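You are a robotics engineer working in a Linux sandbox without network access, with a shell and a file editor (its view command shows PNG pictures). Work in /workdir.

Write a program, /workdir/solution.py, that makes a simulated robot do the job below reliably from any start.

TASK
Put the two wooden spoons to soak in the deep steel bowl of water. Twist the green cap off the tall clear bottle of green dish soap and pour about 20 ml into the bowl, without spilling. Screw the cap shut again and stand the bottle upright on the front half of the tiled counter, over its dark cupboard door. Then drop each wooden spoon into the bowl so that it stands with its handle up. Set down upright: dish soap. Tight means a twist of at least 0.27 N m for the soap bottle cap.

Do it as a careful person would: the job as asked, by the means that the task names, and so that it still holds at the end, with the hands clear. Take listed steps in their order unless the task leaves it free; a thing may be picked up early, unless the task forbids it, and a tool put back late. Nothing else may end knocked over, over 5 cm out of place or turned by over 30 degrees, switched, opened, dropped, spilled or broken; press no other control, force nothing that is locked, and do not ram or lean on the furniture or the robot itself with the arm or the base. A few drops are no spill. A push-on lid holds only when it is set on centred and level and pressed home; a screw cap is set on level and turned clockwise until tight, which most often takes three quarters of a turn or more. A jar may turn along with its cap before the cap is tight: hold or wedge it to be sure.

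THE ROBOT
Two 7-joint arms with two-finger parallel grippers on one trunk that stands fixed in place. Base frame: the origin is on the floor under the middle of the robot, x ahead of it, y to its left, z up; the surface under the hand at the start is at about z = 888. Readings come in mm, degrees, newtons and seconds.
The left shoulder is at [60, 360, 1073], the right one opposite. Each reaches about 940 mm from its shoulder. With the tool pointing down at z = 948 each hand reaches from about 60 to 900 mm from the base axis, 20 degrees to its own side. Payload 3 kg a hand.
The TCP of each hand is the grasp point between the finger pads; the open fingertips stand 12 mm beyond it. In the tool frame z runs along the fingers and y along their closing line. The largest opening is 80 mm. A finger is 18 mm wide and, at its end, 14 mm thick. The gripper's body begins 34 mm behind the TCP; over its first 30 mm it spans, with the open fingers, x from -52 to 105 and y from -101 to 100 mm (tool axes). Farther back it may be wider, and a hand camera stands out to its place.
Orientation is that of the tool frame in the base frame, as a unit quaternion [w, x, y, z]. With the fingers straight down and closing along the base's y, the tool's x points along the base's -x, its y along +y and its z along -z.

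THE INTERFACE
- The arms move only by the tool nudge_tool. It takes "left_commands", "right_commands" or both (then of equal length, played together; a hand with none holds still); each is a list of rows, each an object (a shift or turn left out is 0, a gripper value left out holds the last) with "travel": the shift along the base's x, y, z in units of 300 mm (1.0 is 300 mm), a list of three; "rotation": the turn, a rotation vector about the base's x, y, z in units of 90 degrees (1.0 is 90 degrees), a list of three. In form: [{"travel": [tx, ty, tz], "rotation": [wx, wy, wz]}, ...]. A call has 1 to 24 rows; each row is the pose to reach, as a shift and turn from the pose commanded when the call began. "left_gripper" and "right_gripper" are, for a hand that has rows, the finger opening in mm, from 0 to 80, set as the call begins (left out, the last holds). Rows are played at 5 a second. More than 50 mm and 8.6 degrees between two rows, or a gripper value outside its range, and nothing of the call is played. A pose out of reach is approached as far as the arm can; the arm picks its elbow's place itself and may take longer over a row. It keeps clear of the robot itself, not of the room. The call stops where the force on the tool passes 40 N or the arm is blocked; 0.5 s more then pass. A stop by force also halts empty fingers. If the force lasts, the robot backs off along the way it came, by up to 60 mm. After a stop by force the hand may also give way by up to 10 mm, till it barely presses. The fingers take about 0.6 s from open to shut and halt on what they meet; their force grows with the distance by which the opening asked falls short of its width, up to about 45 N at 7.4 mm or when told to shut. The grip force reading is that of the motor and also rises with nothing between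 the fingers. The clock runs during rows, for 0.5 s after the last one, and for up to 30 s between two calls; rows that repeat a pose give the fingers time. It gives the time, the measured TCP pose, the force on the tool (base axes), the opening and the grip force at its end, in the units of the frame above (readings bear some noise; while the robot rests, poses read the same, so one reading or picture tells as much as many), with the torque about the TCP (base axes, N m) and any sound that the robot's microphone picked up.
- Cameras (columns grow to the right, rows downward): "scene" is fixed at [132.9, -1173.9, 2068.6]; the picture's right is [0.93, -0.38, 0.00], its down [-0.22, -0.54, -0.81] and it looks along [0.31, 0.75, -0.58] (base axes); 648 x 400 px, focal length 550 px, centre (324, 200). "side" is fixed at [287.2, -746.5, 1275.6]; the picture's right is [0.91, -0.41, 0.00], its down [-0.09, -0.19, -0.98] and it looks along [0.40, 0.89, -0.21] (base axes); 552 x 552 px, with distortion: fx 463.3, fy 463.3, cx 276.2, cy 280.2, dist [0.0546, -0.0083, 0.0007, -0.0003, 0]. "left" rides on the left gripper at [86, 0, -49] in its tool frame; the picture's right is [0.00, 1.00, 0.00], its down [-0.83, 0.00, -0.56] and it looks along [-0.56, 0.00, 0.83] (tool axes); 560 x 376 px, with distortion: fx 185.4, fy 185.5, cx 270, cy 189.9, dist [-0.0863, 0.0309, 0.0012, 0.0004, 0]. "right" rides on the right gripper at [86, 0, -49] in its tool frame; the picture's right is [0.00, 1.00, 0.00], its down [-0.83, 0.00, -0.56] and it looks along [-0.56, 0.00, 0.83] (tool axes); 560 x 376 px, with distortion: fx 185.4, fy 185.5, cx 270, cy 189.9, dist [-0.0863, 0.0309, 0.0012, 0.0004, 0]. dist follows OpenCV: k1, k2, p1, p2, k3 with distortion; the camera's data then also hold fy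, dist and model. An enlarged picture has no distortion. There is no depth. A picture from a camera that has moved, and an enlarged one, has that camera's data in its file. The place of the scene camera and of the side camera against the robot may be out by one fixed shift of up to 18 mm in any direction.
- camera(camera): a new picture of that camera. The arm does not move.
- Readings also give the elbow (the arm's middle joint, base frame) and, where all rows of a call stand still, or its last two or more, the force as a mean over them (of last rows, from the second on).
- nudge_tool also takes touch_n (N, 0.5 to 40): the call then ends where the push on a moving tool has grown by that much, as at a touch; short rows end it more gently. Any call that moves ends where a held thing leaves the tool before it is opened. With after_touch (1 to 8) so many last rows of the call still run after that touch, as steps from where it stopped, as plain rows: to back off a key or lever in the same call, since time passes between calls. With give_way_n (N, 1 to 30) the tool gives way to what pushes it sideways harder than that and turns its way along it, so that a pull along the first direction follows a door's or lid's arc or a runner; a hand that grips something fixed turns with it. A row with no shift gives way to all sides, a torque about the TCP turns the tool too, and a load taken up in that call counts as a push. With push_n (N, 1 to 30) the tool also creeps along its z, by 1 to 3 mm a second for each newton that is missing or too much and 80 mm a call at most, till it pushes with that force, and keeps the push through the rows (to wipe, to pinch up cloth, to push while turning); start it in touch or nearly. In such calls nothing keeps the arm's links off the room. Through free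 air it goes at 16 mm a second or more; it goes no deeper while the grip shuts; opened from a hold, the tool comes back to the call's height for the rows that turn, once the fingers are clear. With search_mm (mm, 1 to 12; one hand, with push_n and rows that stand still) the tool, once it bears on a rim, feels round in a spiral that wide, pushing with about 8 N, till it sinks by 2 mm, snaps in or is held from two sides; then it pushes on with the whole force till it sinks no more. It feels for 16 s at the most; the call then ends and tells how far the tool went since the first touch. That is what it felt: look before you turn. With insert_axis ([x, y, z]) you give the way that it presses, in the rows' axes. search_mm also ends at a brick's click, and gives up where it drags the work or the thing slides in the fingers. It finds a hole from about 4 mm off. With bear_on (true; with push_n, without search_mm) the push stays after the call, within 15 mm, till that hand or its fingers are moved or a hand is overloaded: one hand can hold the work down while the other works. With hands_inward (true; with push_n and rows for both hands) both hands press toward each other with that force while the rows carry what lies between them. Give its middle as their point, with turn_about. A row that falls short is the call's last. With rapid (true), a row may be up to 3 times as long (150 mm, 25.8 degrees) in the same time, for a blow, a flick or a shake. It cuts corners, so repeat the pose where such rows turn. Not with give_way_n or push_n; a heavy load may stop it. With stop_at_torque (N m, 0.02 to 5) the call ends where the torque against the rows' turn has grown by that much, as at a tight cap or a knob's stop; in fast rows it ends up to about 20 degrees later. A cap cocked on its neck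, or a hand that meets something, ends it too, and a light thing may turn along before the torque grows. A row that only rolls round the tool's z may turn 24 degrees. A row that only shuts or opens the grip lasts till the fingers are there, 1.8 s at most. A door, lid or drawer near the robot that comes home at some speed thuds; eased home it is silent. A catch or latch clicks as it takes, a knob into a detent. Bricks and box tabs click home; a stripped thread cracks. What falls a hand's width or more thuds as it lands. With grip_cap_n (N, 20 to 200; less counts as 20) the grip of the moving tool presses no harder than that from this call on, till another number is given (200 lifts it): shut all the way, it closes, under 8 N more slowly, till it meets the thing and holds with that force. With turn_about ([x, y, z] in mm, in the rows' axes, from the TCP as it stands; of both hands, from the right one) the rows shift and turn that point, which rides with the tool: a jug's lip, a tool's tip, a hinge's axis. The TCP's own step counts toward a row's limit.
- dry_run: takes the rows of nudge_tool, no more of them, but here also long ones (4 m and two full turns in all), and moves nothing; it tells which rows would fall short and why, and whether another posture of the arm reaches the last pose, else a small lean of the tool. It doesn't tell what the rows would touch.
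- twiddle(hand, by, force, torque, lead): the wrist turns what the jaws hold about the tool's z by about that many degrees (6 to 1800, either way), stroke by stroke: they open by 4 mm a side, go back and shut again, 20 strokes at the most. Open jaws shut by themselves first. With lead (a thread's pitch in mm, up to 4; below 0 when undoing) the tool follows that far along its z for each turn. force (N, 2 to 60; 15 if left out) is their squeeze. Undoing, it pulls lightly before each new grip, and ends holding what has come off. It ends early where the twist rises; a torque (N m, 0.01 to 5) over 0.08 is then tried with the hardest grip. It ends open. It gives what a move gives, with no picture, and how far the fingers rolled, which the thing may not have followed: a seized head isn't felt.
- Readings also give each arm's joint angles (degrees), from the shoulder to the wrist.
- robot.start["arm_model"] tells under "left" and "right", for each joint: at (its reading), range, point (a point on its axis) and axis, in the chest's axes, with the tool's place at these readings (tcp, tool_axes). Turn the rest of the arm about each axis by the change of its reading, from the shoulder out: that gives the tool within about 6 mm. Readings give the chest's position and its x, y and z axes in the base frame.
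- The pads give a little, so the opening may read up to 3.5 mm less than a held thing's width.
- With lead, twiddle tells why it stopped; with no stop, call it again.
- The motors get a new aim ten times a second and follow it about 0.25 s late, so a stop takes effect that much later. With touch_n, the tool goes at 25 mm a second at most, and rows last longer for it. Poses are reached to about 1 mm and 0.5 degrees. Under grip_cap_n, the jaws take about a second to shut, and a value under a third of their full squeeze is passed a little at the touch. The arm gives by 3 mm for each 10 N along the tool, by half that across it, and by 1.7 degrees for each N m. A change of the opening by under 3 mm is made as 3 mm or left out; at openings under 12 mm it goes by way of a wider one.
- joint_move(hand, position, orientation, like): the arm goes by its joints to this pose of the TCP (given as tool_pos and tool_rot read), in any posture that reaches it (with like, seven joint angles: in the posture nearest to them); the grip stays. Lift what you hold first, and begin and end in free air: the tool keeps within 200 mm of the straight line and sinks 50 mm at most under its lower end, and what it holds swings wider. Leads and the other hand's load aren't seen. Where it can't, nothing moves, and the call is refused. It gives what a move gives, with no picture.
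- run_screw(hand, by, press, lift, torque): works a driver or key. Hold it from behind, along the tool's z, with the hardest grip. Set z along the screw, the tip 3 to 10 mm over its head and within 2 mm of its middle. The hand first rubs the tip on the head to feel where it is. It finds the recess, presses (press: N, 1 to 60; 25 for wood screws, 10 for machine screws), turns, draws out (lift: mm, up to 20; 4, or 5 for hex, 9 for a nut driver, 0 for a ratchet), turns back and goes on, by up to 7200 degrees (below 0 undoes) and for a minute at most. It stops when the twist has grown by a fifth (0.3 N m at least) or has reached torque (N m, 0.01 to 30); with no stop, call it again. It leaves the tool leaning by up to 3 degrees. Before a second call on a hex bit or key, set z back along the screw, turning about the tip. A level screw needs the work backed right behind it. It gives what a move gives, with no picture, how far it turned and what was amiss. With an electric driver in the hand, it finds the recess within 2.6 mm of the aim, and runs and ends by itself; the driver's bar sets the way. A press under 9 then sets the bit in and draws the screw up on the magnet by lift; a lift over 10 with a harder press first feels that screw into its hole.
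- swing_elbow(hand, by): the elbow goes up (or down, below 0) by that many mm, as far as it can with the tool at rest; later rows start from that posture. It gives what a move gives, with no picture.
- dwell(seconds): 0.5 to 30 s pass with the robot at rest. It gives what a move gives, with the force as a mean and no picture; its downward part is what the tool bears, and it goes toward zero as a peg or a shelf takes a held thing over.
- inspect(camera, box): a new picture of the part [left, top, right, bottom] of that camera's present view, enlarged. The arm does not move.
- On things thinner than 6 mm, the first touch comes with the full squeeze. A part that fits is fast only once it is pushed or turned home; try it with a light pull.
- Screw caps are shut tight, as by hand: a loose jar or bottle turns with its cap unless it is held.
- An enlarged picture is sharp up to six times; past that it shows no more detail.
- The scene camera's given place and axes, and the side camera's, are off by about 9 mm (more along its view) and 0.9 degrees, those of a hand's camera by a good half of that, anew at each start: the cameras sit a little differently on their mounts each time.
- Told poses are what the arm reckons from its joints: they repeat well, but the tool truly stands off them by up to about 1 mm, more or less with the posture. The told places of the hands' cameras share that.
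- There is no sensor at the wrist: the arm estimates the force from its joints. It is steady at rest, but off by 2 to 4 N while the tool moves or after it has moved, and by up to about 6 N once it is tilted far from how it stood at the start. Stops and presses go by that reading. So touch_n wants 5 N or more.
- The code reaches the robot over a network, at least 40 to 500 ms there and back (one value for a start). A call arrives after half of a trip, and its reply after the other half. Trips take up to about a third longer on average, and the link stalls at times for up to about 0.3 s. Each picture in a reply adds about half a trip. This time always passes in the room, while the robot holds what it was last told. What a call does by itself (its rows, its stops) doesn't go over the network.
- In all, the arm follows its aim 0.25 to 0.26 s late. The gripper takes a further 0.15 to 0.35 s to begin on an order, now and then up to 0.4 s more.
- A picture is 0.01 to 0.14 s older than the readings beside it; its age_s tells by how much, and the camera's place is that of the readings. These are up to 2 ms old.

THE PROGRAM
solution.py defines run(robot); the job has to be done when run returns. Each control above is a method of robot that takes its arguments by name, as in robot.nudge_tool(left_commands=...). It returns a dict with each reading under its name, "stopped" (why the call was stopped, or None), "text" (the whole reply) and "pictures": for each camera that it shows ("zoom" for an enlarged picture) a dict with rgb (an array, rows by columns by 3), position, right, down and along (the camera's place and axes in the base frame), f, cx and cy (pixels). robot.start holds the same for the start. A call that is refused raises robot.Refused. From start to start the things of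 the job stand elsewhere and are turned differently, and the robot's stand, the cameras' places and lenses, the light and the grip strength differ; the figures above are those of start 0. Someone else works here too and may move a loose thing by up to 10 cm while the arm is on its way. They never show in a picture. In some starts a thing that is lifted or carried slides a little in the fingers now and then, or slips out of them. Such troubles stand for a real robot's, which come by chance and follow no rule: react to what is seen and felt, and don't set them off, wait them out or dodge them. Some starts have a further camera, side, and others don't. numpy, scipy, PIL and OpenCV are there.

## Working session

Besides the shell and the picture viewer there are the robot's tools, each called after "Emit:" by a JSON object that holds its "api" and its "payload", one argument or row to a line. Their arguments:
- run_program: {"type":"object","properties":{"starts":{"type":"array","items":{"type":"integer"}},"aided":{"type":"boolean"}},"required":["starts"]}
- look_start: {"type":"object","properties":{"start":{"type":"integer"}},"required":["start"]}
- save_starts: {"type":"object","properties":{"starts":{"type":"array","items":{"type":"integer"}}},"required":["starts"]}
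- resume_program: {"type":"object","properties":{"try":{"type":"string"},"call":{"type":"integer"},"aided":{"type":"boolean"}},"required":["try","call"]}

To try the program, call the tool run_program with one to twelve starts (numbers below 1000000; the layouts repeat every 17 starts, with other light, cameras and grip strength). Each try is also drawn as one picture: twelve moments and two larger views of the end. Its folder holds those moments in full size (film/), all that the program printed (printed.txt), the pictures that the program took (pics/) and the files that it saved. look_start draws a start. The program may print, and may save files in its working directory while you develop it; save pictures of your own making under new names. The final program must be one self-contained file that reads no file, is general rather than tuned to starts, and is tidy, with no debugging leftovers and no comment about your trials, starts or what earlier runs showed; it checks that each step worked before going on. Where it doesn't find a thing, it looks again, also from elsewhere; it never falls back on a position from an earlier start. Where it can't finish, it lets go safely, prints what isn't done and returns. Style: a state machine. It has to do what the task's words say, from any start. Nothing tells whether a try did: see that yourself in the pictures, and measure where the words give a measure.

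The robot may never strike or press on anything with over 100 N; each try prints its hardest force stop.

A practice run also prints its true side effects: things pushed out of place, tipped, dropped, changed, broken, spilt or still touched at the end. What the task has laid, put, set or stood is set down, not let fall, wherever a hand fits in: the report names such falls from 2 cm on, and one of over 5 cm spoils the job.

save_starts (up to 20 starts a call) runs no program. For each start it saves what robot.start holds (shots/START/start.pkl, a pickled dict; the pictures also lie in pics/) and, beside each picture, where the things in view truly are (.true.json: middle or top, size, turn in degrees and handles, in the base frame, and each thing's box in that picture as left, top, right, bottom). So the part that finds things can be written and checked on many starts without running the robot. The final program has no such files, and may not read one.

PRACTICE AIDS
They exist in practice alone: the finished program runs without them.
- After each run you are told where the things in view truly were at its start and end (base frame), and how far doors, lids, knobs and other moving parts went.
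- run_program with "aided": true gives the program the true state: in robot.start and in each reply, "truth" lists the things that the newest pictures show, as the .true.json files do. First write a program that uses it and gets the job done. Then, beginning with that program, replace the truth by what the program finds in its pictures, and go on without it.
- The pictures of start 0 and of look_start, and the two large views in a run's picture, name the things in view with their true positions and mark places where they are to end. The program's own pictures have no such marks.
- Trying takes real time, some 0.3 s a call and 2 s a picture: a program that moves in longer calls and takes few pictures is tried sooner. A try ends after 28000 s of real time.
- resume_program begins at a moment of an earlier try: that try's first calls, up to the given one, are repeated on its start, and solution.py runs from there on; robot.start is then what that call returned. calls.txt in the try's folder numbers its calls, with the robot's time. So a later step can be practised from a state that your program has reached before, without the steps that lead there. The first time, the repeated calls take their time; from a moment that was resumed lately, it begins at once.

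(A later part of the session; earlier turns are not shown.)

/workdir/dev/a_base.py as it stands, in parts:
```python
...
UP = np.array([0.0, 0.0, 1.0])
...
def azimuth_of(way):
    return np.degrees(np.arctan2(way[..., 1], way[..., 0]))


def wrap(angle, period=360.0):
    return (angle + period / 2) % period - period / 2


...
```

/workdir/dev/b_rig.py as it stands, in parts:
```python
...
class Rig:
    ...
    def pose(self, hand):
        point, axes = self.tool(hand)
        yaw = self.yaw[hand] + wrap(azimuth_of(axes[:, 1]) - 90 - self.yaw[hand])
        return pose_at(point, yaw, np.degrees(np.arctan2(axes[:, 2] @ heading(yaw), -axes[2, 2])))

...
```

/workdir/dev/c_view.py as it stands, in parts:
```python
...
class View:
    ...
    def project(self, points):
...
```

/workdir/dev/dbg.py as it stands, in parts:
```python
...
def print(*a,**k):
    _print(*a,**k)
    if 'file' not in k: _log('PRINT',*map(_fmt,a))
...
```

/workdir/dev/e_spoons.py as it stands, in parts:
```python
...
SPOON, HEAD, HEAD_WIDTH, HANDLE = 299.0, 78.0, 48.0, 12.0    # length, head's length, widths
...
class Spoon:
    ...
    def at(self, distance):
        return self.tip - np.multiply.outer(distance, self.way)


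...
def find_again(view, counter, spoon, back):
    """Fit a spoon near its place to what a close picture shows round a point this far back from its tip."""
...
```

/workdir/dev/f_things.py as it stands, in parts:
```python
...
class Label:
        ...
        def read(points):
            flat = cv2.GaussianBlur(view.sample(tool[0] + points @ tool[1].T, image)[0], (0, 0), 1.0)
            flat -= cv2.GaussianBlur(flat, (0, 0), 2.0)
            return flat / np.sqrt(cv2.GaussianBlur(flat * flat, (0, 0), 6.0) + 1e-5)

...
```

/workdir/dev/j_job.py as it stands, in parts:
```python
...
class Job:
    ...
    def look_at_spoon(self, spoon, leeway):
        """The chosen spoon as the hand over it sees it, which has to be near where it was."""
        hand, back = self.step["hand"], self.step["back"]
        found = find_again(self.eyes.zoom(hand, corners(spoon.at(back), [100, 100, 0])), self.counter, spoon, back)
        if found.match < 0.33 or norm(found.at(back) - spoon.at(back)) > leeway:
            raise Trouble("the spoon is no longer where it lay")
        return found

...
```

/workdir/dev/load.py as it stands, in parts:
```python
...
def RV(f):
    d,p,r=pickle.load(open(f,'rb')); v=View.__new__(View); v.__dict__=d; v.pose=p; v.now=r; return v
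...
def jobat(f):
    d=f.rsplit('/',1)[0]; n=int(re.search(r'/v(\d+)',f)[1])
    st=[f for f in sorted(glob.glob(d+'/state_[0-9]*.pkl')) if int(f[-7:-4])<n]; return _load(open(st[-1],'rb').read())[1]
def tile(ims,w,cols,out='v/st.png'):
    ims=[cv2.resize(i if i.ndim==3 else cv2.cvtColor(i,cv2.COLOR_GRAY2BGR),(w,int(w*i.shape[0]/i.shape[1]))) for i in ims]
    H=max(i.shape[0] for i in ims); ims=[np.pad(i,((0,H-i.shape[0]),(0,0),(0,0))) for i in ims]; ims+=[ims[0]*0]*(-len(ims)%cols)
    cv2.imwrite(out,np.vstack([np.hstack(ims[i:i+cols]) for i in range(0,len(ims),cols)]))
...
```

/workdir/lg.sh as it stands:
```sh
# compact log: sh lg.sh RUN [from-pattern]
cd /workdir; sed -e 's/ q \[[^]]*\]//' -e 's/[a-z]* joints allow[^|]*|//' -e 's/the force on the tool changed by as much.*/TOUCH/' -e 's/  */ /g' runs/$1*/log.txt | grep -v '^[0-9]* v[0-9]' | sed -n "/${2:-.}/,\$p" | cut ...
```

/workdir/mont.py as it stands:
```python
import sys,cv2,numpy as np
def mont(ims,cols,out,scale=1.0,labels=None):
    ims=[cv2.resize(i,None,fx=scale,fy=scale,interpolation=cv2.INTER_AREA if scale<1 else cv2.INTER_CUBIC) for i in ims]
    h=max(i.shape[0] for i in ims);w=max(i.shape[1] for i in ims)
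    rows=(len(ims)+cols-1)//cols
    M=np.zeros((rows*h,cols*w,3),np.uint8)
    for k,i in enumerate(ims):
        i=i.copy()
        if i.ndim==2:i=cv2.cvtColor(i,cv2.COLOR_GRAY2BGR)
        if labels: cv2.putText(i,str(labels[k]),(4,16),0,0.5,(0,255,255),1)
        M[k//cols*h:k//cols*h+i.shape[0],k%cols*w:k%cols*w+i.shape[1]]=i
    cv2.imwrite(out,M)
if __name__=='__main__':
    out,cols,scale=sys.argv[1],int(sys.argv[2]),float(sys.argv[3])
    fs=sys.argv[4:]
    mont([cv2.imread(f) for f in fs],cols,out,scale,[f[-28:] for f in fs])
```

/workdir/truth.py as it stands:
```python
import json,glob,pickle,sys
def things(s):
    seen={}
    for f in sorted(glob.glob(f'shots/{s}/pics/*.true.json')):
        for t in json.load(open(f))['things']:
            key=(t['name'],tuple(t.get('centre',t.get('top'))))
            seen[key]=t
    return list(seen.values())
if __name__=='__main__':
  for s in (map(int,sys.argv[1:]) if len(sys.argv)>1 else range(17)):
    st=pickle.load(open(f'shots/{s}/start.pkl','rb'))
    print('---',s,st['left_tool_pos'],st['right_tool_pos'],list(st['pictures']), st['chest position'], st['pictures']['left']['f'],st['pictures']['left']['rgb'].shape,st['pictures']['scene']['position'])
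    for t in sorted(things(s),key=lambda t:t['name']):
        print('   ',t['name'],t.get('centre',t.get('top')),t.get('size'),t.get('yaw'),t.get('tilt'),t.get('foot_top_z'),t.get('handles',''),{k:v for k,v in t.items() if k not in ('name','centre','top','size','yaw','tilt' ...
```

Emit:
{"api": "run_program", "payload": {
  "starts": [1,2,3,4,5,6],
  "aided": true
}}

```text
start 1: the program ran to its end; ended at 218 s after 125 calls; force stops 0; side effects: none; picture: runs/027_start1/film.png
truly, at the start (base frame, mm): dish soap bottle middle [571.0, 267.0, 1019.0], turned 27.0 degrees; mixer bowl middle [738.0, -137.0, 835.0], turned -90.0 degrees; tiled counter top [630.0, 250.0, 888.0], turned -90.0 degrees; wooden spoon middle [544.0, -145.0, 896.0], turned 74.0 degrees; wooden spoon middle [789.0, 136.0, 896.0], turned -171.0 degrees; soap bottle cap middle [571.0, 267.0, 1148.0], turned 27.0 degrees; bottle cap middle [847.0, 368.0, 1118.0], turned -90.0 degrees; microwave timer dial middle [670.0, 707.0, 1397.0], turned to 0.0 degrees (shut 0.0, open 300.0); microwave power dial middle [670.0, 707.0, 1494.0], turned to 180.0 degrees (shut 0.0, open 180.0)
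truly, at the end (base frame, mm): dish soap bottle middle [642.0, 326.0, 1019.0], turned 81.0 degrees; mixer bowl middle [735.0, -138.0, 835.0], turned -88.0 degrees; tiled counter top [630.0, 250.0, 888.0], turned -90.0 degrees; wooden spoon middle [763.0, -77.0, 889.0], turned -128.0 degrees; wooden spoon middle [722.0, -69.0, 892.0], turned -82.0 degrees; soap bottle cap middle [642.0, 326.0, 1148.0], turned 81.0 degrees
truly, parts that move: microwave timer dial turns from 0 (shut) to 300 (open) degrees: 0 at the start, 0 to 0 on the way, 0 at the end; microwave power dial turns from 0 (shut) to 180 (open) degrees: 180 at the start, 180 to 180 on the way, 180 at the end; hand sink cold tap turns from 0 (shut) to 90 (open) degrees: 0 at the start, 0 to 0 on the way, 0 at the end; hand sink hot tap turns from 0 (shut) to 90 (open) degrees: 0 at the start, 0 to 0 on the way, 0 at the end; hand soap pump slides from 0 (shut) to 13 (open) mm: -0 at the start, -0 to -0 on the way, -0 at the end
Done, with 20 ml of soap.

start 2: the program ran to its end; ended at 243 s after 122 calls; force stops 0; side effects: none; picture: runs/027_start2/film.png
truly, at the start (base frame, mm): dish soap bottle middle [662.0, 156.0, 1019.0], turned -174.0 degrees; mixer bowl middle [788.0, -237.0, 835.0], turned -90.0 degrees; tiled counter top [680.0, 150.0, 888.0], turned -90.0 degrees; wooden spoon middle [564.0, -214.0, 896.0], turned -90.0 degrees; wooden spoon middle [907.0, 56.0, 896.0], turned 175.0 degrees; soap bottle cap middle [662.0, 156.0, 1148.0], turned -174.0 degrees
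truly, at the end (base frame, mm): dish soap bottle middle [668.0, 244.0, 1019.0], turned 92.0 degrees; mixer bowl middle [793.0, -208.0, 840.0], turned -89.0 degrees; tiled counter top [680.0, 150.0, 888.0], turned -90.0 degrees; wooden spoon middle [835.0, -128.0, 866.0], turned -139.0 degrees; wooden spoon middle [827.0, -229.0, 890.0], turned 128.0 degrees; soap bottle cap middle [668.0, 244.0, 1148.0], turned 92.0 degrees
truly, parts that move: hand sink cold tap turns from 0 (shut) to 90 (open) degrees: 0 at the start, 0 to 0 on the way, 0 at the end; hand sink hot tap turns from 0 (shut) to 90 (open) degrees: 0 at the start, 0 to 0 on the way, 0 at the end; hand soap pump slides from 0 (shut) to 13 (open) mm: -0 at the start, -0 to -0 on the way, -0 at the end; microwave timer dial turns from 0 (shut) to 300 (open) degrees: 0 at the start, 0 to 0 on the way, 0 at the end
Done, with 20 ml of soap.

start 3: the program ran to its end; ended at 383 s after 174 calls; force stops 0; side effects: none; picture: runs/027_start3/film.png
truly, at the start (base frame, mm): dish soap bottle middle [681.0, 251.0, 1019.0], turned 175.0 degrees; mixer bowl middle [788.0, -137.0, 835.0], turned -90.0 degrees; tiled counter top [680.0, 250.0, 888.0], turned -90.0 degrees; wooden spoon middle [596.0, -235.0, 896.0], turned 103.0 degrees; wooden spoon middle [826.0, 122.0, 896.0], turned 1.0 degrees; soap bottle cap middle [681.0, 251.0, 1148.0], turned 175.0 degrees
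truly, at the end (base frame, mm): dish soap bottle middle [646.0, 320.0, 1019.0], turned 82.0 degrees; mixer bowl middle [785.0, -137.0, 835.0], turned -89.0 degrees; tiled counter top [680.0, 250.0, 888.0], turned -90.0 degrees; wooden spoon middle [836.0, -94.0, 892.0], turned -140.0 degrees; wooden spoon middle [830.0, -159.0, 880.0], turned 142.0 degrees; soap bottle cap middle [646.0, 320.0, 1148.0], turned 82.0 degrees
truly, parts that move: hand sink cold tap turns from 0 (shut) to 90 (open) degrees: 0 at the start, 0 to 0 on the way, 0 at the end; hand sink hot tap turns from 0 (shut) to 90 (open) degrees: 0 at the start, 0 to 0 on the way, 0 at the end; hand soap pump slides from 0 (shut) to 13 (open) mm: -0 at the start, -0 to -0 on the way, -0 at the end
shift spoon: the spoon is no longer where it lay
shift spoon: the spoon is no longer where it lay
soak spoon: the spoon is no longer where it lay
Done, with 20 ml of soap.

start 4: the program ran to its end; ended at 261 s after 158 calls; force stops 0; side effects: none; picture: runs/027_start4/film.png
truly, at the start (base frame, mm): dish soap bottle middle [746.0, 265.0, 1019.0], turned -15.0 degrees; mixer bowl middle [838.0, -137.0, 835.0], turned -90.0 degrees; tiled counter top [730.0, 250.0, 888.0], turned -90.0 degrees; wooden spoon middle [667.0, 11.0, 896.0], turned -87.0 degrees; wooden spoon middle [919.0, 122.0, 896.0], turned -5.0 degrees; soap bottle cap middle [746.0, 265.0, 1148.0], turned -15.0 degrees
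truly, at the end (base frame, mm): dish soap bottle middle [650.0, 302.0, 1019.0], turned 73.0 degrees; mixer bowl middle [835.0, -137.0, 835.0], turned -89.0 degrees; tiled counter top [730.0, 250.0, 888.0], turned -90.0 degrees; wooden spoon middle [865.0, -79.0, 889.0], turned -132.0 degrees; wooden spoon middle [627.0, 11.0, 896.0], turned 91.0 degrees; soap bottle cap middle [650.0, 302.0, 1148.0], turned 73.0 degrees; bottle cap middle [951.0, 368.0, 1118.0], turned -90.0 degrees; almond milk bottle middle [951.0, 368.0, 1000.0], turned -90.0 degrees; hand sink hot tap middle [979.0, -59.0, 947.0], turned to 0.0 degrees (shut 0.0, open 90.0); hand sink cold tap middle [979.0, -163.0, 947.0], turned to 0.0 degrees (shut 0.0, open 90.0); hand soap pump middle [1103.0, 323.0, 1157.0], slid to -0.0 (shut 0.0, open 13.0); hand gel bottle middle [1038.0, 264.0, 980.0], turned -50.0 degrees
truly, parts that move: hand sink cold tap turns from 0 (shut) to 90 (open) degrees: 0 at the start, 0 to 0 on the way, 0 at the end; hand sink hot tap turns from 0 (shut) to 90 (open) degrees: 0 at the start, 0 to 0 on the way, 0 at the end; hand soap pump slides from 0 (shut) to 13 (open) mm: -0 at the start, -0 to -0 on the way, -0 at the end
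choose spoon: no free way for the left hand
choose spoon: no free way for the left hand
choose spoon: no free way for the left hand
survey: no free way for the left hand
choose spoon: no free way for the left hand
choose spoon: no free way for the left hand
park hands: no free way for the left hand
Not done: standing both spoons in the bowl

start 5: the program ran to its end; ended at 288 s after 179 calls; force stops 0; side effects: none; picture: runs/027_start5/film.png
truly, at the start (base frame, mm): dish soap bottle middle [690.0, 204.0, 1019.0], turned 145.0 degrees; mixer bowl middle [788.0, -187.0, 835.0], turned -90.0 degrees; tiled counter top [680.0, 200.0, 888.0], turned -90.0 degrees; wooden spoon middle [601.0, -61.0, 896.0], turned 70.0 degrees; wooden spoon middle [911.0, 64.0, 896.0], turned -12.0 degrees; soap bottle cap middle [690.0, 204.0, 1148.0], turned 145.0 degrees
truly, at the end (base frame, mm): dish soap bottle middle [655.0, 251.0, 1019.0], turned 72.0 degrees; mixer bowl middle [785.0, -187.0, 835.0], turned -89.0 degrees; tiled counter top [680.0, 200.0, 888.0], turned -90.0 degrees; wooden spoon middle [823.0, -136.0, 889.0], turned -144.0 degrees; wooden spoon middle [587.0, -124.0, 896.0], turned 90.0 degrees; soap bottle cap middle [655.0, 251.0, 1148.0], turned 72.0 degrees; bottle cap middle [885.0, 318.0, 1118.0], turned -90.0 degrees; almond milk bottle middle [885.0, 318.0, 1000.0], turned -90.0 degrees
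truly, parts that move: hand sink cold tap turns from 0 (shut) to 90 (open) degrees: 0 at the start, 0 to 0 on the way, 0 at the end; hand sink hot tap turns from 0 (shut) to 90 (open) degrees: 0 at the start, 0 to 0 on the way, 0 at the end; hand soap pump slides from 0 (shut) to 13 (open) mm: -0 at the start, -0 to -0 on the way, -0 at the end
soak spoon: the spoon is no longer where it lay
choose spoon: no free way for the left hand
choose spoon: no free way for the left hand
choose spoon: no free way for the left hand
choose spoon: no free way for the left hand
choose spoon: no free way for the left hand
park hands: no free way for the left hand
Not done: standing both spoons in the bowl

start 6: the program ran to its end; ended at 284 s after 141 calls; force stops 0; side effects: none; picture: runs/027_start6/film.png
truly, at the start (base frame, mm): dish soap bottle middle [430.0, 162.0, 1019.0], turned 61.0 degrees; mixer bowl middle [538.0, -238.0, 835.0], turned -90.0 degrees; tiled counter top [430.0, 150.0, 888.0], turned -90.0 degrees; wooden spoon middle [365.0, -206.0, 896.0], turned -79.0 degrees; wooden spoon middle [783.0, -45.0, 896.0], turned -77.0 degrees; soap bottle cap middle [430.0, 162.0, 1148.0], turned 61.0 degrees; bottle cap middle [652.0, 268.0, 1118.0], turned -90.0 degrees; hand soap pump middle [804.0, 223.0, 1157.0], slid to -0.0 (shut 0.0, open 13.0); almond milk bottle middle [652.0, 268.0, 1000.0], turned -90.0 degrees; microwave timer dial middle [471.0, 606.0, 1397.0], turned to 0.0 degrees (shut 0.0, open 300.0)
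truly, at the end (base frame, mm): dish soap bottle middle [503.0, 225.0, 1019.0], turned 84.0 degrees; mixer bowl middle [538.0, -238.0, 835.0], turned -90.0 degrees; tiled counter top [430.0, 150.0, 888.0], turned -90.0 degrees; wooden spoon middle [365.0, -206.0, 896.0], turned -79.0 degrees; wooden spoon middle [783.0, -45.0, 896.0], turned -77.0 degrees; microwave timer dial middle [471.0, 606.0, 1397.0], turned to 0.0 degrees (shut 0.0, open 300.0); soap bottle cap middle [503.0, 225.0, 1148.0], turned 84.0 degrees; bottle cap middle [652.0, 268.0, 1118.0], turned -90.0 degrees
truly, parts that move: hand soap pump slides from 0 (shut) to 13 (open) mm: -0 at the start, -0 to -0 on the way, -0 at the end; microwave timer dial turns from 0 (shut) to 300 (open) degrees: 0 at the start, 0 to 0 on the way, 0 at the end; hand sink cold tap turns from 0 (shut) to 90 (open) degrees: 0 at the start, 0 to 0 on the way, 0 at the end; hand sink hot tap turns from 0 (shut) to 90 (open) degrees: 0 at the start, 0 to 0 on the way, 0 at the end
nudge spoon: the spoon is no longer where it lay
nudge spoon: the spoon is no longer where it lay
nudge spoon: the spoon is no longer where it lay
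nudge spoon: the spoon is no longer where it lay
nudge spoon: the spoon is no longer where it lay
Not done: standing both spoons in the bowl
```

```bash
cd /workdir; sh lg.sh 027_start2 choose_spoon 170 | grep -v "'bottle'" | tail -62
```

```text
77 t141 nudge l {'left_gripper': 45.0} [ 629.6 131. 1165.4 -146.6 -23.5] F [ 0.5 3.7 -1.2] w 44.5 
78 t144 nudge l {'left_gripper': 45.0} [ 858. 59.7 1014.7 -185.4 -29.9] F [1. 3.9 1.6] w 44.5 
 find_again Spoon[909.9 57.7 894. ] az 175 p -0 m 0.71 0.2s
80 t147 nudge l [ 860.2 61.9 929.1 -185. -30. ] F [-0.9 3.5 0.9] w 44.5 
81 t149 nudge l {'touch_n': 8} [ 861.1 61.8 905. -184.9 -30.4] F [1.2 1. 1.5] w 44.5 
 find_again Spoon[917.7 56.9 894. ] az 175 p -0 m 0.56 0.2s
83 t151 nudge l {'left_gripper': 0.0} [ 861.1 61.9 905. -184.9 -30.4] F [1.5 1.2 1.5] w 9.4 
 truth ('spoon', ([907, 58, 896], 175, 2))
84 t153 nudge l [ 860.7 62. 959. -184.9 -29.9] F [-0.3 1.6 1.5] w 9.6 
 truth ('spoon', ([907, 59, 949], 175, 2))
85 t157 nudge l [584.4 -53.3 959.3 -90.2 -29.7] F [ 2.3 1.9 -0.6] w 9.6 
 truth ('spoon', ([585, -8, 949], -90, 2))
86 t161 nudge l {'touch_n': 6} [584.1 -54.2 905.3 -90.3 -30.4] F [2.3 1.2 3.1] w 9.6 
 truth ('spoon', ([584, -8, 896], -91, 1))
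87 t162 nudge l {'left_gripper': 15.6} [584.2 -54. 904.2 -90.3 -30.4] F [ 2.2 2. -1. ] w 15.6 
 truth ('spoon', ([584, -8, 896], -91, 0))
88 t164 nudge l {'left_gripper': 40.0} [584.2 -54.1 904.3 -90.3 -30.4] F [ 2.1 2. -0.9] w 39.6 
89 t166 nudge l [583.3 -99.3 981.5 -90.4 -30.3] F [1.5 1.4 0.1] w 39.6 
===== survey 89
90 t170 nudge l [ 620.6 65.4 1238.9 -0.3 0.1] F [ 0.5 0.6 -0.2] w 39.6 
91 t174 nudge r [ 617.9 -244.5 1238.1 0.2 -0.1] F [-0.7 0.5 1.9] w 50.3 
 find_foot [672.7 231.1 888. ] 0.1s
 find_bowl (Bowl[ 794.8 -170.9 907.5][-14. 3.4], 0.75) 0.3s
 find_standing (Spoon[ 830.5 -122.7 863.1] az -127 p 38 m 1.11) 0.4s
 find_spoons (Spoon[585.9 -4.7 894. ] az -90 p -0 m 0.72) 0.7s
===== choose_spoon 98
99 t183 nudge r [ 329.8 -450.5 1300.4 0.2 0.1] F [1.1 1. 3.1] w 50.3 
100 t187 nudge l [ 330.1 400.2 1300. 0.1 0. ] F [0.9 0.9 0.3] w 39.6 
 plan_spoons state=soak_spoon hand=right spoon=Spoon[585.9 -4.7 894. ] az -90 p -0 m 0.72 merit=0.38 back=270 flip=-1 rake=12 side=285 gap=20 1.3s
===== soak_spoon 100
101 t193 nudge r {'right_gripper': 45.0} [ 586.1 115.7 1012.4 89.7 -12.2] F [ 0.2 -0.4 2.3] w 45.3 
102 t194 nudge r {'right_gripper': 45.0} [ 587.2 115.5 1013.5 89.5 -11.7] F [0.6 0.2 2.5] w 45.3 
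 find_again Spoon[583.8 -7.4 894. ] az -90 p -0 m 0.79 0.2s
104 t196 nudge r [584.7 113.6 928.4 89.4 -12.2] F [3.9 0.2 1.2] w 45.3 
105 t198 nudge r {'touch_n': 8} [584.8 112.5 903.2 89.5 -11.8] F [2.4 0.2 1.9] w 45.3 
 find_again Spoon[582.9 -10.6 894. ] az -92 p -0 m 0.66 0.2s
107 t201 nudge r {'right_gripper': 0.0} [584.8 112.5 903.2 89.5 -11.8] F [2.4 0.1 1.7] w 11.1 
 truth ('spoon', ([584, -8, 896], -90, 1))
108 t203 nudge r [584.5 113. 963.3 89.5 -12.1] F [-2. 0. 2.] w 11.2 
 truth ('spoon', ([584, -7, 956], -90, 1))
109 t208 nudge r [ 728.7 -106. 1164.9 4.5 28.7] F [-1. -0.1 0.9] w 11.2 
 truth ('spoon', ([642, -113, 1081], -175, 41))
110 t211 nudge r [ 829.4 -264.7 1215.5 -56.4 58.1] F [ 0.2 -0.6 1.1] w 11.2 
 truth ('spoon', ([811, -235, 1100], 123, 70))
111 t219 nudge r {'touch_n': 8} [ 829.1 -264.7 1051.4 -56.4 57.9] F [0.9 0.1 2.5] w 11.0 
 truth ('spoon', ([829, -126, 866], -130, 49)) ('spoon', ([816, -244, 930], 123, 75))
112 t221 nudge r {'touch_n': 6} [ 829.6 -265.5 1021. -56.5 57.7] F [2.6 0.1 5.2] w 11.0 
 truth ('spoon', ([832, -124, 868], -137, 86)) ('spoon', ([811, -234, 904], 122, 69))
113 t222 nudge r {'right_gripper': 17.0} [ 829.4 -265.2 1019.9 -56.5 58.1] F [ 1.5 -0.2 2. ] w 17.0 
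 truth ('spoon', ([835, -128, 866], -139, 125)) ('spoon', ([827, -229, 890], 128, 61))
114 t224 nudge r {'right_gripper': 50.0} [ 829.4 -265.2 1019.9 -56.5 58.1] F [ 1.4 -0.3 1.9] w 50.0 
115 t226 nudge r [ 796.4 -215.9 1056.7 -56.5 58.1] F [ 1. -1.9 3.1] w 50.0 
===== survey 115
116 t230 nudge r [ 617.4 -244. 1238.8 0.2 -0. ] F [ 2. -0.2 2.5] w 50.0 
117 t234 nudge l [ 620.7 65.7 1238.6 0.1 0.1] F [3.4 0.9 1.1] w 39.6 
 find_foot [672.7 235.1 888. ] 0.1s
 find_bowl (Bowl[ 794.6 -170.8 907.9][-14. 3.3], 0.71) 0.2s
 find_standing (Spoon[ 825.7 -228.3 884.2] az 134 p 57 m 1.02, Spoon[ 826.4 -133.1 858.7] az -140 p 36 m 0.86) 0.4s
===== park_hands 120
121 t240 nudge l [ 329.8 400.5 1299.3 0.1 0.1] F [ 1.4 -0.1 0.3] w 39.6 
122 t243 nudge r [ 330.4 -450.3 1299.2 0.2 -0. ] F [0.5 0.3 2.8] w 50.0 
PRINT Done, with 20 ml of soap.
```

```bash
cd /workdir && for s in 1 3 4 5 6; do echo "## $s"; sh lg.sh 027_start$s choose_spoon 150 | grep -E "PRINT|find_again|plan_spoons|find_standing .Sp"; done
```

```text
## 1
 plan_spoons state=soak_spoon hand=right spoon=Spoon[ 543.2 -145.7 894. ] az 74 p -0 m 0.86 merit=0.77 back=270 flip=1 rake=0 side=60 gap=20 4.9s
 find_again Spoon[ 543.7 -145.9 894. ] az 74 p -0 m 0.86 0.2s
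 find_again Spoon[ 549.2 -149.8 894. ] az 73 p -0 m 0.66 0.2s
 find_standing (Spoon[767.6 -73.3 889.5] az -126 p 58 m 0.91) 0.4s
 plan_spoons state=shift_spoon hand=left spoon=Spoon[791.6 133.8 894. ] az -171 p -0 m 0.79 merit=0.56 back=100 flip=-1 rake=0 lift=55 draw=240 put=[5
 find_again Spoon[794. 134.1 894. ] az -172 p -0 m 0.83 0.2s
 find_again Spoon[793.2 134.2 894. ] az -171 p -0 m 0.86 0.2s
 find_standing (Spoon[761.8 -79.1 882. ] az -128 p 55 m 0.91) 0.4s
 plan_spoons state=soak_spoon hand=right spoon=Spoon[536.3 -71.3 894. ] az 89 p -0 m 0.81 merit=0.72 back=270 flip=-1 rake=22 side=90 gap=20 1.6s
 find_again Spoon[537.1 -67.7 894. ] az 89 p -0 m 0.82 0.2s
 find_again Spoon[537.5 -60. 894. ] az 89 p -0 m 0.58 0.2s
 find_standing (Spoon[761.9 -79.2 881.9] az -128 p 55 m 0.92, Spoon[725.5 -68.7 880.7] az -80 p 54 m 0.81) 0.4s
PRINT Done, with 20 ml of soap.
## 3
 plan_spoons state=soak_spoon hand=right spoon=Spoon[ 596.3 -236.6 894. ] az 103 p -0 m 0.66 merit=0.92 back=270 flip=-1 rake=22 side=60 gap=20 3.7s
 find_again Spoon[ 595.9 -236.6 894. ] az 103 p -0 m 0.74 0.2s
 find_again Spoon[ 595.5 -236.2 894. ] az 103 p -0 m 0.48 0.2s
 find_standing (Spoon[819.1 -68. 895.7] az -119 p 62 m 0.89) 0.4s
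 plan_spoons state=shift_spoon hand=left spoon=Spoon[828.8 122.1 894. ] az -0 p -0 m 0.77 merit=0.91 back=180 flip=-1 rake=15 lift=55 draw=0 put=[581.
 find_again Spoon[797.2 125.2 894. ] az -0 p -0 m 0.56 0.2s
PRINT shift spoon: the spoon is no longer where it lay
 find_standing (Spoon[819.2 -68. 895. ] az -119 p 62 m 0.85) 0.4s
 plan_spoons state=shift_spoon hand=left spoon=Spoon[828. 122. 894.] az -0 p -0 m 0.77 merit=0.91 back=180 flip=-1 rake=15 lift=55 draw=0 put=[581.9 -
 find_again Spoon[798.9 126.2 894. ] az 0 p -0 m 0.62 0.2s
PRINT shift spoon: the spoon is no longer where it lay
 find_standing (Spoon[819.1 -68.2 895.4] az -119 p 62 m 0.87) 0.4s
 plan_spoons state=shift_spoon hand=right spoon=Spoon[828. 122.1 894. ] az -0 p -0 m 0.77 merit=0.76 back=270 flip=1 rake=15 lift=55 draw=120 put=[ 58
 find_again Spoon[828. 122.4 894. ] az 1 p -0 m 0.89 0.2s
 find_again Spoon[816.2 120.8 894. ] az 0 p -0 m 0.76 0.2s
 find_standing (Spoon[819. -68.2 895.1] az -119 p 62 m 0.90) 0.4s
 plan_spoons state=soak_spoon hand=right spoon=Spoon[582.3 -81.8 894. ] az 90 p -0 m 0.83 merit=0.75 back=270 flip=1 rake=12 side=345 gap=50 2.3s
 find_again Spoon[584.6 -81.9 894. ] az 89 p -0 m 0.79 0.2s
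 find_again Spoon[593.4 -95.5 894. ] az 87 p -0 m 0.64 0.2s
PRINT soak spoon: the spoon is no longer where it lay
 find_standing (Spoon[809. -79.6 880.7] az -125 p 55 m 0.92) 0.4s
 plan_spoons state=soak_spoon hand=right spoon=Spoon[582.6 -81.8 894. ] az 90 p -0 m 0.83 merit=0.80 back=270 flip=1 rake=12 side=345 gap=50 2.3s
 find_again Spoon[585.5 -82.3 894. ] az 89 p -0 m 0.80 0.2s
 find_again Spoon[592.8 -85.2 894. ] az 88 p -0 m 0.62 0.2s
 find_standing (Spoon[ 828.6 -159.1 873.8] az 143 p 47 m 0.92, Spoon[842.7 -88.7 896. ] az -136 p 63 m 0.85) 0.4s
PRINT Done, with 20 ml of soap.
## 4
 plan_spoons state=shift_spoon hand=left spoon=Spoon[663.1 11.2 894. ] az -87 p -0 m 0.72 merit=1.00 back=230 flip=1 rake=0 lift=55 draw=0 put=[626.8 
 find_again Spoon[671.7 13.1 894. ] az -85 p -0 m 0.71 0.2s
 find_again Spoon[679. 11.7 894. ] az -82 p -0 m 0.49 0.2s
 plan_spoons state=soak_spoon hand=right spoon=Spoon[623.9 -81.8 894. ] az -89 p -0 m 0.74 merit=0.90 back=270 flip=-1 rake=22 side=60 gap=50 2.6s
 find_again Spoon[627.7 -83.2 894. ] az -88 p -0 m 0.84 0.2s
 find_again Spoon[627.9 -84.8 894. ] az -88 p -0 m 0.77 0.2s
 find_standing (Spoon[860.2 -71.6 887.5] az -134 p 58 m 0.97) 0.4s
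 plan_spoons state=shift_spoon hand=left spoon=Spoon[910.3 121.5 894. ] az -5 p -0 m 0.80 merit=0.93 back=135 flip=-1 rake=45 lift=55 draw=0 put=[626.
 find_again Spoon[917.7 125.5 894. ] az -6 p -0 m 0.68 0.2s
 find_again Spoon[918.1 124.5 894. ] az -6 p -0 m 0.75 0.2s
 find_standing (Spoon[860.3 -71.1 887.7] az -134 p 58 m 0.93) 0.4s
PRINT choose spoon: no free way for the left hand
 find_standing (Spoon[855.8 -77.4 880.4] az -133 p 54 m 0.82) 0.4s
PRINT choose spoon: no free way for the left hand
 find_standing (Spoon[868.8 -69.8 894.7] az -125 p 62 m 0.97) 0.4s
PRINT choose spoon: no free way for the left hand
PRINT survey: no free way for the left hand
 find_standing (Spoon[860.2 -70.8 887.4] az -134 p 58 m 0.99) 0.4s
PRINT choose spoon: no free way for the left hand
 find_standing (Spoon[858.3 -73.7 883.7] az -133 p 55 m 0.71) 0.5s
PRINT choose spoon: no free way for the left hand
PRINT park hands: no free way for the left hand
PRINT Not done: standing both spoons in the bowl
## 5
 plan_spoons state=soak_spoon hand=right spoon=Spoon[604. -60.6 894. ] az 69 p -0 m 0.78 merit=0.27 back=205 flip=1 rake=12 side=45 gap=50 2.5s
 find_again Spoon[597. -76.5 894. ] az 69 p -0 m 0.78 0.2s
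 find_again Spoon[ 586.3 -115.7 894. ] az 67 p -0 m 0.60 0.2s
PRINT soak spoon: the spoon is no longer where it lay
 plan_spoons state=soak_spoon hand=right spoon=Spoon[603.9 -61.1 894. ] az 69 p -0 m 0.79 merit=0.26 back=205 flip=1 rake=12 side=45 gap=50 2.6s
 find_again Spoon[597.8 -75.2 894. ] az 69 p -0 m 0.77 0.2s
 find_again Spoon[606. -68.2 894. ] az 67 p -0 m 0.68 0.2s
 find_standing (Spoon[ 821.8 -137.2 884. ] az -149 p 54 m 0.73) 0.5s
 plan_spoons state=shift_spoon hand=left spoon=Spoon[918.3 64.3 894. ] az -12 p -0 m 0.72 merit=0.51 back=180 flip=-1 rake=30 lift=55 draw=0 put=[586.
 find_again Spoon[902.7 69.2 894. ] az -13 p -0 m 0.72 0.2s
 find_again Spoon[900.3 69.6 894. ] az -13 p -0 m 0.55 0.2s
 find_standing (Spoon[ 822.3 -138.2 883.7] az -147 p 54 m 0.74) 0.4s
 plan_spoons state=shift_spoon hand=left spoon=Spoon[591.1 -30. 894. ] az 89 p -0 m 0.76 merit=0.94 back=100 flip=-1 rake=0 lift=55 draw=0 put=[586.2 
 find_again Spoon[589.1 -33.4 894. ] az 91 p -0 m 0.76 0.2s
 find_again Spoon[594.8 -33.6 894. ] az 94 p -0 m 0.67 0.2s
 find_standing (Spoon[ 822.6 -138.4 883.5] az -147 p 54 m 0.73) 0.4s
PRINT choose spoon: no free way for the left hand
 find_standing (Spoon[ 822.7 -137.7 883. ] az -146 p 54 m 0.85) 0.4s
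PRINT choose spoon: no free way for the left hand
 find_standing (Spoon[ 821.7 -138.2 884.5] az -149 p 54 m 0.83) 0.4s
PRINT choose spoon: no free way for the left hand
 find_standing (Spoon[ 823.6 -132.5 887.6] az -150 p 56 m 0.74) 0.4s
PRINT choose spoon: no free way for the left hand
 find_standing (Spoon[ 821.7 -137.4 883.6] az -149 p 54 m 0.73) 0.4s
PRINT choose spoon: no free way for the left hand
PRINT park hands: no free way for the left hand
PRINT Not done: standing both spoons in the bowl
## 6
 plan_spoons state=nudge_spoon hand=right spoon=Spoon[776.5 -48.5 894. ] az -78 p -0 m 0.51 merit=0.59 back=205 flip=1 rake=22 8.4s
 find_again Spoon[786.2 -45.6 894. ] az -77 p -0 m 0.72 0.2s
 find_again Spoon[778.4 -64.3 894. ] az -73 p -0 m 0.43 0.2s
PRINT nudge spoon: the spoon is no longer where it lay
 plan_spoons state=nudge_spoon hand=right spoon=Spoon[777.4 -48.3 894. ] az -77 p -0 m 0.51 merit=0.58 back=205 flip=1 rake=22 8.3s
 find_again Spoon[786.5 -45.5 894. ] az -77 p -0 m 0.76 0.2s
 find_again Spoon[782.9 -46.1 894. ] az -80 p -0 m 0.28 0.2s
PRINT nudge spoon: the spoon is no longer where it lay
 plan_spoons state=nudge_spoon hand=right spoon=Spoon[777.1 -48. 894. ] az -78 p -0 m 0.51 merit=0.58 back=205 flip=1 rake=22 8.5s
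 find_again Spoon[785.9 -45.2 894. ] az -77 p -0 m 0.71 0.2s
 find_again Spoon[778.1 -62.5 894. ] az -72 p -0 m 0.41 0.2s
PRINT nudge spoon: the spoon is no longer where it lay
 plan_spoons state=nudge_spoon hand=right spoon=Spoon[776.6 -47.9 894. ] az -78 p -0 m 0.50 merit=0.60 back=205 flip=1 rake=22 8.5s
 find_again Spoon[786.2 -45.2 894. ] az -77 p -0 m 0.71 0.2s
 find_again Spoon[777.7 -63.8 894. ] az -73 p -0 m 0.42 0.2s
PRINT nudge spoon: the spoon is no longer where it lay
 plan_spoons state=nudge_spoon hand=right spoon=Spoon[777.1 -48.3 894. ] az -78 p -0 m 0.50 merit=0.58 back=205 flip=1 rake=22 8.8s
 find_again Spoon[786.3 -44.2 894. ] az -77 p -0 m 0.73 0.2s
 find_again Spoon[779.9 -37.4 894. ] az -81 p -0 m 0.28 0.2s
PRINT nudge spoon: the spoon is no longer where it lay
PRINT Not done: standing both spoons in the bowl
```

```bash
cd /workdir && cat > dev/t7.py <<'E'
exec(open('dev/load.py').read())
ims=[]
fs=[f for p in sys.argv[1:] for f in sorted(glob.glob('runs/%s*look_at_spoon.pkl'%p))]
for f in fs:
    v=RV(f); j=jobat(f); s=j.step; sp=s['spoon']
    r=find_again(v,j.counter,sp,s['back'])
    d=r.at(s['back'])-sp.at(s['back'])
    print(f[5:21],s['state'][:5],s['back'],s['flip'],s['rake'],'z %.0f along %.1f across %.1f yaw %.1f m %.2f'%(v.pose[2],d@sp.way,d@np.cross(UP,sp.way),wrap(azimuth_of(r.way)-azimuth_of(sp.way)),r.match))
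    im=v.rgb[...,::-1].copy()
    for p in v.project(r.at(np.linspace(0,SPOON,30))): cv2.circle(im,tuple(int(x) for x in p),3,(0,0,255),-1)
    ims.append(im)
tile(ims,400,4)
E
ls runs/027_start3/*look_at_spoon* runs/027_start5/*look_at_spoon* runs/027_start6/*look_at_spoon* | xargs -n1 basename | cut -c1-4 | tr '\n' ' '
```

```text
v054 v057 v080 v097 v114 v117 v137 v140 v155 v158 v054 v057 v072 v075 v100 v103 v123 v126 v057 v060 v076 v079 v095 v098 v114 v117 v133 v136 
```

```bash
cd /workdir && python3 dev/t7.py 027_start3/v08 027_start3/v11 027_start3/v13 027_start3/v14 027_start5/v05 027_start5/v10 027_start6/v057 027_start6/v060 027_start1/v05
```

```text
027_start3/v080_ shift 180 -1 15 z 1013 along -31.6 across 3.2 yaw -0.2 m 0.56
027_start3/v114_ shift 270 1 15 z 1012 along -0.0 across -1.7 yaw 1.0 m 0.89
027_start3/v117_ shift 270 1 15 z 903 along -11.8 across -1.7 yaw 0.2 m 0.76
027_start3/v137_ soak_ 270 1 12 z 1013 along 0.0 across -1.4 yaw -0.4 m 0.79
027_start3/v140_ soak_ 270 1 12 z 903 along -8.9 across -5.0 yaw -3.2 m 0.65
027_start5/v054_ soak_ 205 1 12 z 1013 along -17.3 across 1.3 yaw -0.4 m 0.78
027_start5/v057_ soak_ 205 1 12 z 903 along -60.9 across -0.2 yaw -2.6 m 0.58
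027_start5/v100_ shift 180 -1 30 z 1014 along -16.3 across 1.7 yaw -0.5 m 0.72
027_start5/v103_ shift 180 -1 30 z 905 along -15.8 across 1.8 yaw -1.2 m 0.55
027_start6/v057_ nudge 205 1 22 z 1016 along -0.8 across 9.4 yaw 0.6 m 0.72
027_start6/v060_ nudge 205 1 22 z 904 along 1.5 across -8.0 yaw 5.3 m 0.40
027_start1/v056_ soak_ 270 1 0 z 1011 along -0.0 across -0.4 yaw -0.0 m 0.86
027_start1/v059_ soak_ 270 1 0 z 901 along -2.4 across -3.4 yaw -2.0 m 0.66
```

View /workdir/v/st.png

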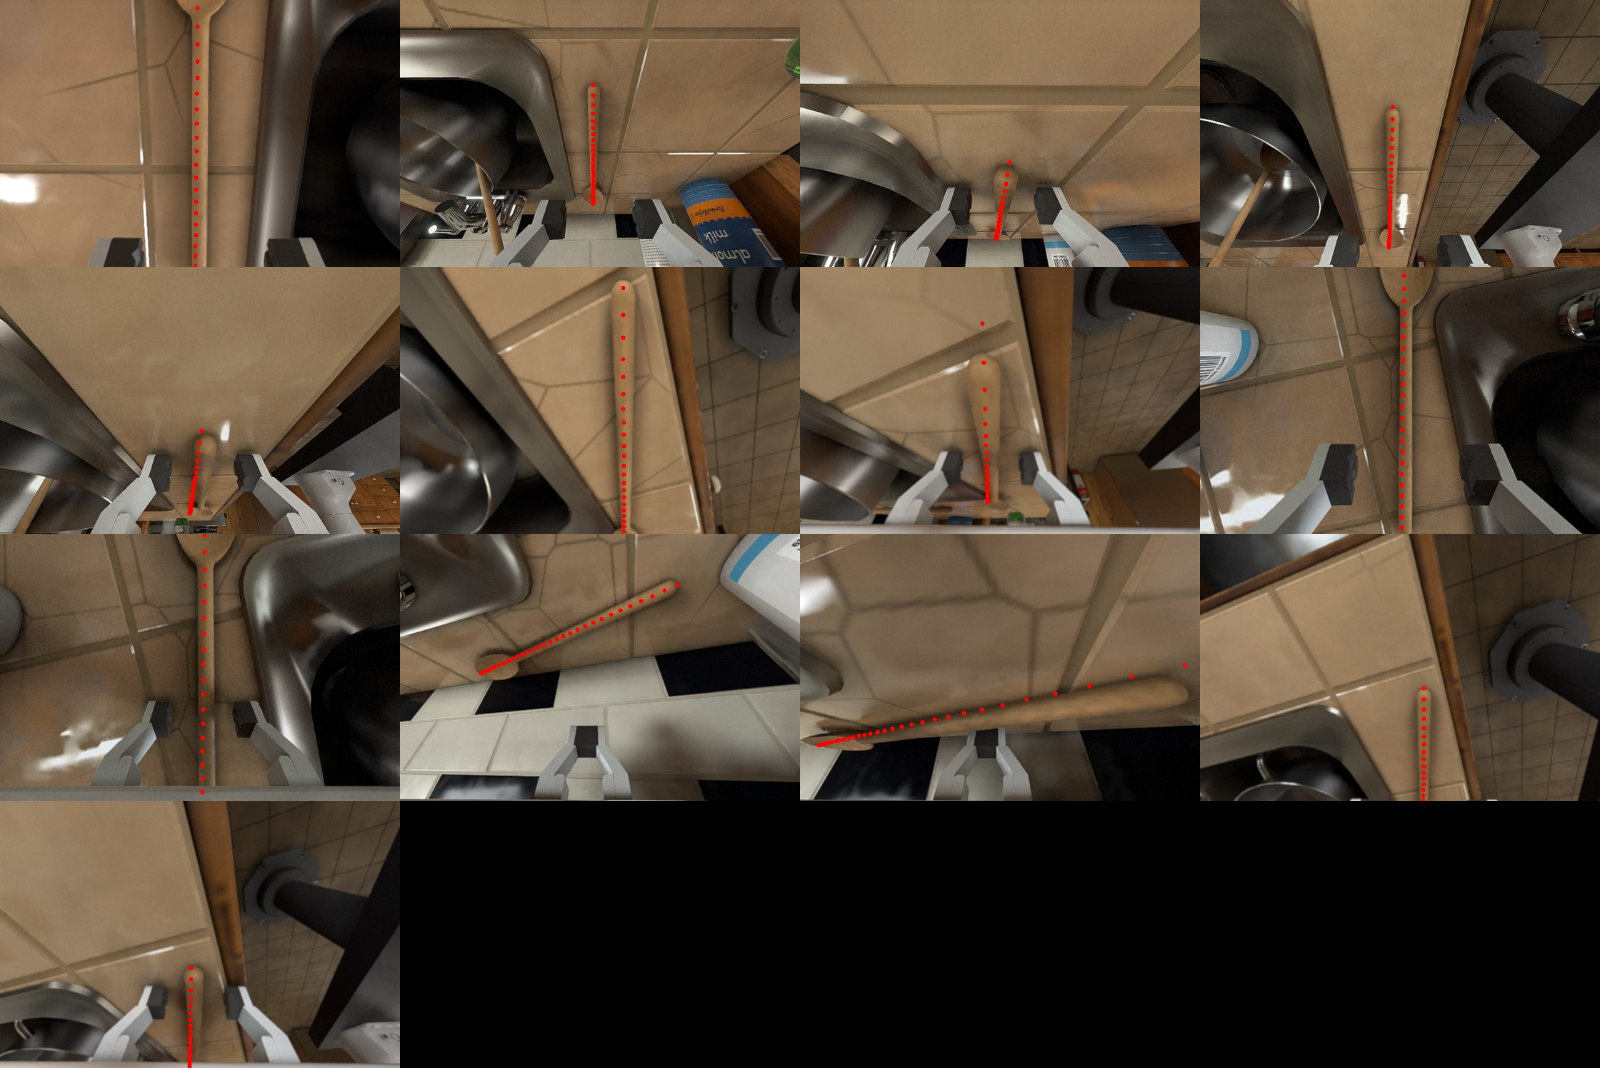

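```bash
cd /workdir && sh lg.sh 027_start5 choose_spoon 150 | grep -v "'bottle'" | head -42; sh lg.sh 027_start2 choose_spoon 150 | grep -v "'bottle'" | head -34
```

```text
===== choose_spoon 50
51 t69 nudge l [ 329.5 399.9 1300.2 0.1 -0.1] F [-0.8 0.5 0.8] w 69.8 
52 t72 nudge r [ 329.8 -450.4 1299.9 -0.1 0. ] F [-1.2 -0.9 0.4] w 80.0 
 plan_spoons state=soak_spoon hand=right spoon=Spoon[604. -60.6 894. ] az 69 p -0 m 0.78 merit=0.27 back=205 flip=1 rake=12 side=45 gap=50 2.5s
===== soak_spoon 52
53 t79 nudge r {'right_gripper': 45.0} [ 584.5 -112. 1013. 69.3 11.8] F [-1.8 -0.5 -0.3] w 44.9 
 find_again Spoon[597. -76.5 894. ] az 69 p -0 m 0.78 0.2s
55 t81 nudge r [ 577.7 -128.7 928.6 68.8 12.1] F [-2.1 -1.2 -0.3] w 44.9 
56 t83 nudge r {'touch_n': 8} [ 577.1 -127.9 902.7 68.7 12.3] F [-0.8 0.1 0.2] w 44.9 
 find_again Spoon[ 586.3 -115.7 894. ] az 67 p -0 m 0.60 0.2s
PRINT soak spoon: the spoon is no longer where it lay
===== free_hands 57
58 t86 nudge r {'right_gripper': 80.0} [ 577. -127.9 902.8 68.8 12.3] F [-0.8 0.2 0.2] w 80.0 
59 t88 nudge r [ 569.7 -146.4 990.5 68.7 12.2] F [-1.2 -1.2 -0.9] w 80.0 
===== survey 59
60 t91 nudge r [ 620.2 -197.6 1237.8 0.2 -0. ] F [-1.3 -2.2 -0.4] w 80.0 
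61 t95 nudge l [ 621.9 111.8 1237.8 -0.3 -0.1] F [0. 0.5 0.2] w 69.8 
 find_foot [653.6 233.9 888. ] 0.1s
 find_bowl (Bowl[ 785.2 -179.9 913.2][ 8.2 -2.1], 0.80) 0.2s
 find_standing () 0.4s
 find_spoons (Spoon[603.9 -61.1 894. ] az 69 p -0 m 0.79, Spoon[917.9 64.3 894. ] az -12 p -0 m 0.73) 1.1s
===== choose_spoon 68
69 t103 nudge l [ 329.4 400.2 1300.3 0. 0.2] F [0.5 1.4 0.5] w 69.8 
70 t106 nudge r [ 329.7 -450.6 1300. 0.2 0. ] F [-1.3 -1. 0. ] w 80.0 
 plan_spoons state=soak_spoon hand=right spoon=Spoon[603.9 -61.1 894. ] az 69 p -0 m 0.79 merit=0.26 back=205 flip=1 rake=12 side=45 gap=50 2.6s
===== soak_spoon 70
71 t112 nudge r {'right_gripper': 45.0} [ 584.3 -112.1 1012.6 69.3 12. ] F [-1.8 -1. -0.3] w 44.9 
 find_again Spoon[597.8 -75.2 894. ] az 69 p -0 m 0.77 0.2s
73 t115 nudge r [ 577.4 -128.2 928.5 68.7 11.7] F [-1. -1.8 1.3] w 44.9 
74 t117 nudge r {'touch_n': 8} [ 578.5 -126.6 902.9 68.7 12.5] F [-2. -1.8 0.4] w 44.9 
 find_again Spoon[606. -68.2 894. ] az 67 p -0 m 0.68 0.2s
76 t119 nudge r {'right_gripper': 0.0} [ 578.4 -126.4 903.1 68.7 12.5] F [-2.2 -1.8 0.2] w 10.9 
 truth ('spoon', ([602, -62, 896], 69, 3))
77 t122 nudge r [ 577.4 -127.3 963.4 69. 11.9] F [-2. -1.1 -1.4] w 10.9 
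 truth ('spoon', ([601, -62, 956], 69, 3))
78 t126 nudge r [ 682.3 -124.9 1121.8 -20.7 -18.6] F [-1.3 -0.8 -0.8] w 10.9 
 truth ('spoon', ([734, -144, 1080], -20, 31))
79 t131 nudge r [ 822.4 -145.6 1163.7 -150.7 -62.4] F [-0.5 -0.1 -1.3] w 10.9 
 truth ('spoon', ([812, -151, 1095], -150, 75))
80 t132 nudge r [ 821.9 -144.8 1163.5 -150.6 -62.5] F [-1.3 -1.1 -1.5] w 10.9 
 truth ('spoon', ([811, -150, 1094], -151, 75))
81 t140 nudge r {'touch_n': 8} [ 822.6 -144.7 996.3 -150.1 -62.6] F [-0.8 0.6 -0.5] w 10.9 
===== choose_spoon 50
51 t76 nudge r [ 329.4 -450.4 1300.1 0. 0. ] F [0.3 0.2 2.8] w 80.0 
52 t79 nudge l [ 330. 400.1 1299.4 0. 0. ] F [0.4 0.5 0.7] w 70.5 
 plan_spoons state=soak_spoon hand=right spoon=Spoon[ 565.7 -210.8 894. ] az -90 p -0 m 0.67 merit=1.00 back=270 flip=-1 rake=22 side=60 gap=20 2.4s
===== soak_spoon 52
53 t86 nudge r {'right_gripper': 45.0} [ 566.6 -90.1 1014.2 89.6 -22.1] F [ 0.1 -1.3 1.6] w 45.0 
 find_again Spoon[ 562.4 -212.5 894. ] az -91 p -0 m 0.78 0.2s
55 t89 nudge r [563.3 -92.2 929.3 89.6 -22. ] F [ 0. -0.2 4. ] w 45.0 
56 t91 nudge r {'touch_n': 8} [564.3 -92.2 903.3 89.2 -21.8] F [ 0.5 -2.1 1.9] w 45.0 
 find_again Spoon[ 564.3 -213.8 894. ] az -90 p -0 m 0.73 0.2s
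58 t94 nudge r {'right_gripper': 0.0} [564.4 -92.2 903.5 89.3 -21.9] F [ 0.7 -2.1 1.8] w 11.3 
 truth ('spoon', ([564, -214, 896], -90, 2))
59 t96 nudge r [563.8 -92. 964.2 89.2 -22. ] F [ 0.3 -1.3 1.4] w 11.3 
 truth ('spoon', ([563, -214, 957], -90, 2))
60 t101 nudge r [ 840. -137.1 1210.9 53.1 44.1] F [-0.2 1.4 1.3] w 11.3 
 truth ('spoon', ([819, -165, 1093], -126, 70))
61 t109 nudge r {'touch_n': 8} [ 840.7 -136.2 1045.9 53.7 44.1] F [0.5 1.5 2.6] w 11.3 
62 t110 nudge r {'touch_n': 6} [ 841.1 -136. 1031.1 53.7 44.2] F [1.1 0. 2.6] w 11.3 stopped in row 5 (right hand): TOUCH
 truth ('r bowl', ([788, -207, 841], -89, 15)) ('spoon', ([823, -161, 911], -125, 72))
63 t112 nudge r {'right_gripper': 17.3} [ 841.2 -136.1 1031.3 53.8 44.5] F [1.2 0.1 2.3] w 17.3 
 truth ('r bowl', ([794, -208, 840], -89, 15)) ('spoon', ([828, -128, 864], -128, 38))
64 t114 nudge r {'right_gripper': 50.0} [ 841.2 -136.1 1031.3 53.8 44.5] F [1.2 0.1 2.3] w 50.3 
 truth ('r bowl', ([793, -208, 840], -89, 15)) ('spoon', ([827, -127, 864], -127, 38))
65 t116 nudge r [ 811.8 -175.9 1081.7 53.5 44.5] F [-0.1 1.9 2.1] w 50.3 
===== survey 65
66 t119 nudge r [ 618.2 -244.5 1237.6 0.1 0.2] F [ 0.7 -0.5 2.8] w 50.3 
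67 t123 nudge l [ 620.1 65.8 1237.2 0. 0. ] F [0.7 0.6 0.5] w 70.5 
 find_foot [672.7 235.1 888. ] 0.1s
 find_bowl (Bowl[ 794.8 -170.8 907.2][-14. 3.4], 0.73) 0.2s
 find_standing (Spoon[ 827.6 -126.5 860.8] az -127 p 37 m 1.11) 0.4s
 find_spoons (Spoon[907.4 55.3 894. ] az 175 p -0 m 0.74) 0.7s
===== choose_spoon 74
75 t132 nudge l [ 329.6 400. 1300.7 -0. -0.1] F [ 0.4 -0.2 0.6] w 70.5 
76 t135 nudge r [ 330. -450.1 1299.4 -0.3 -0.3] F [ 2. -0.4 1.6] w 50.3 
```

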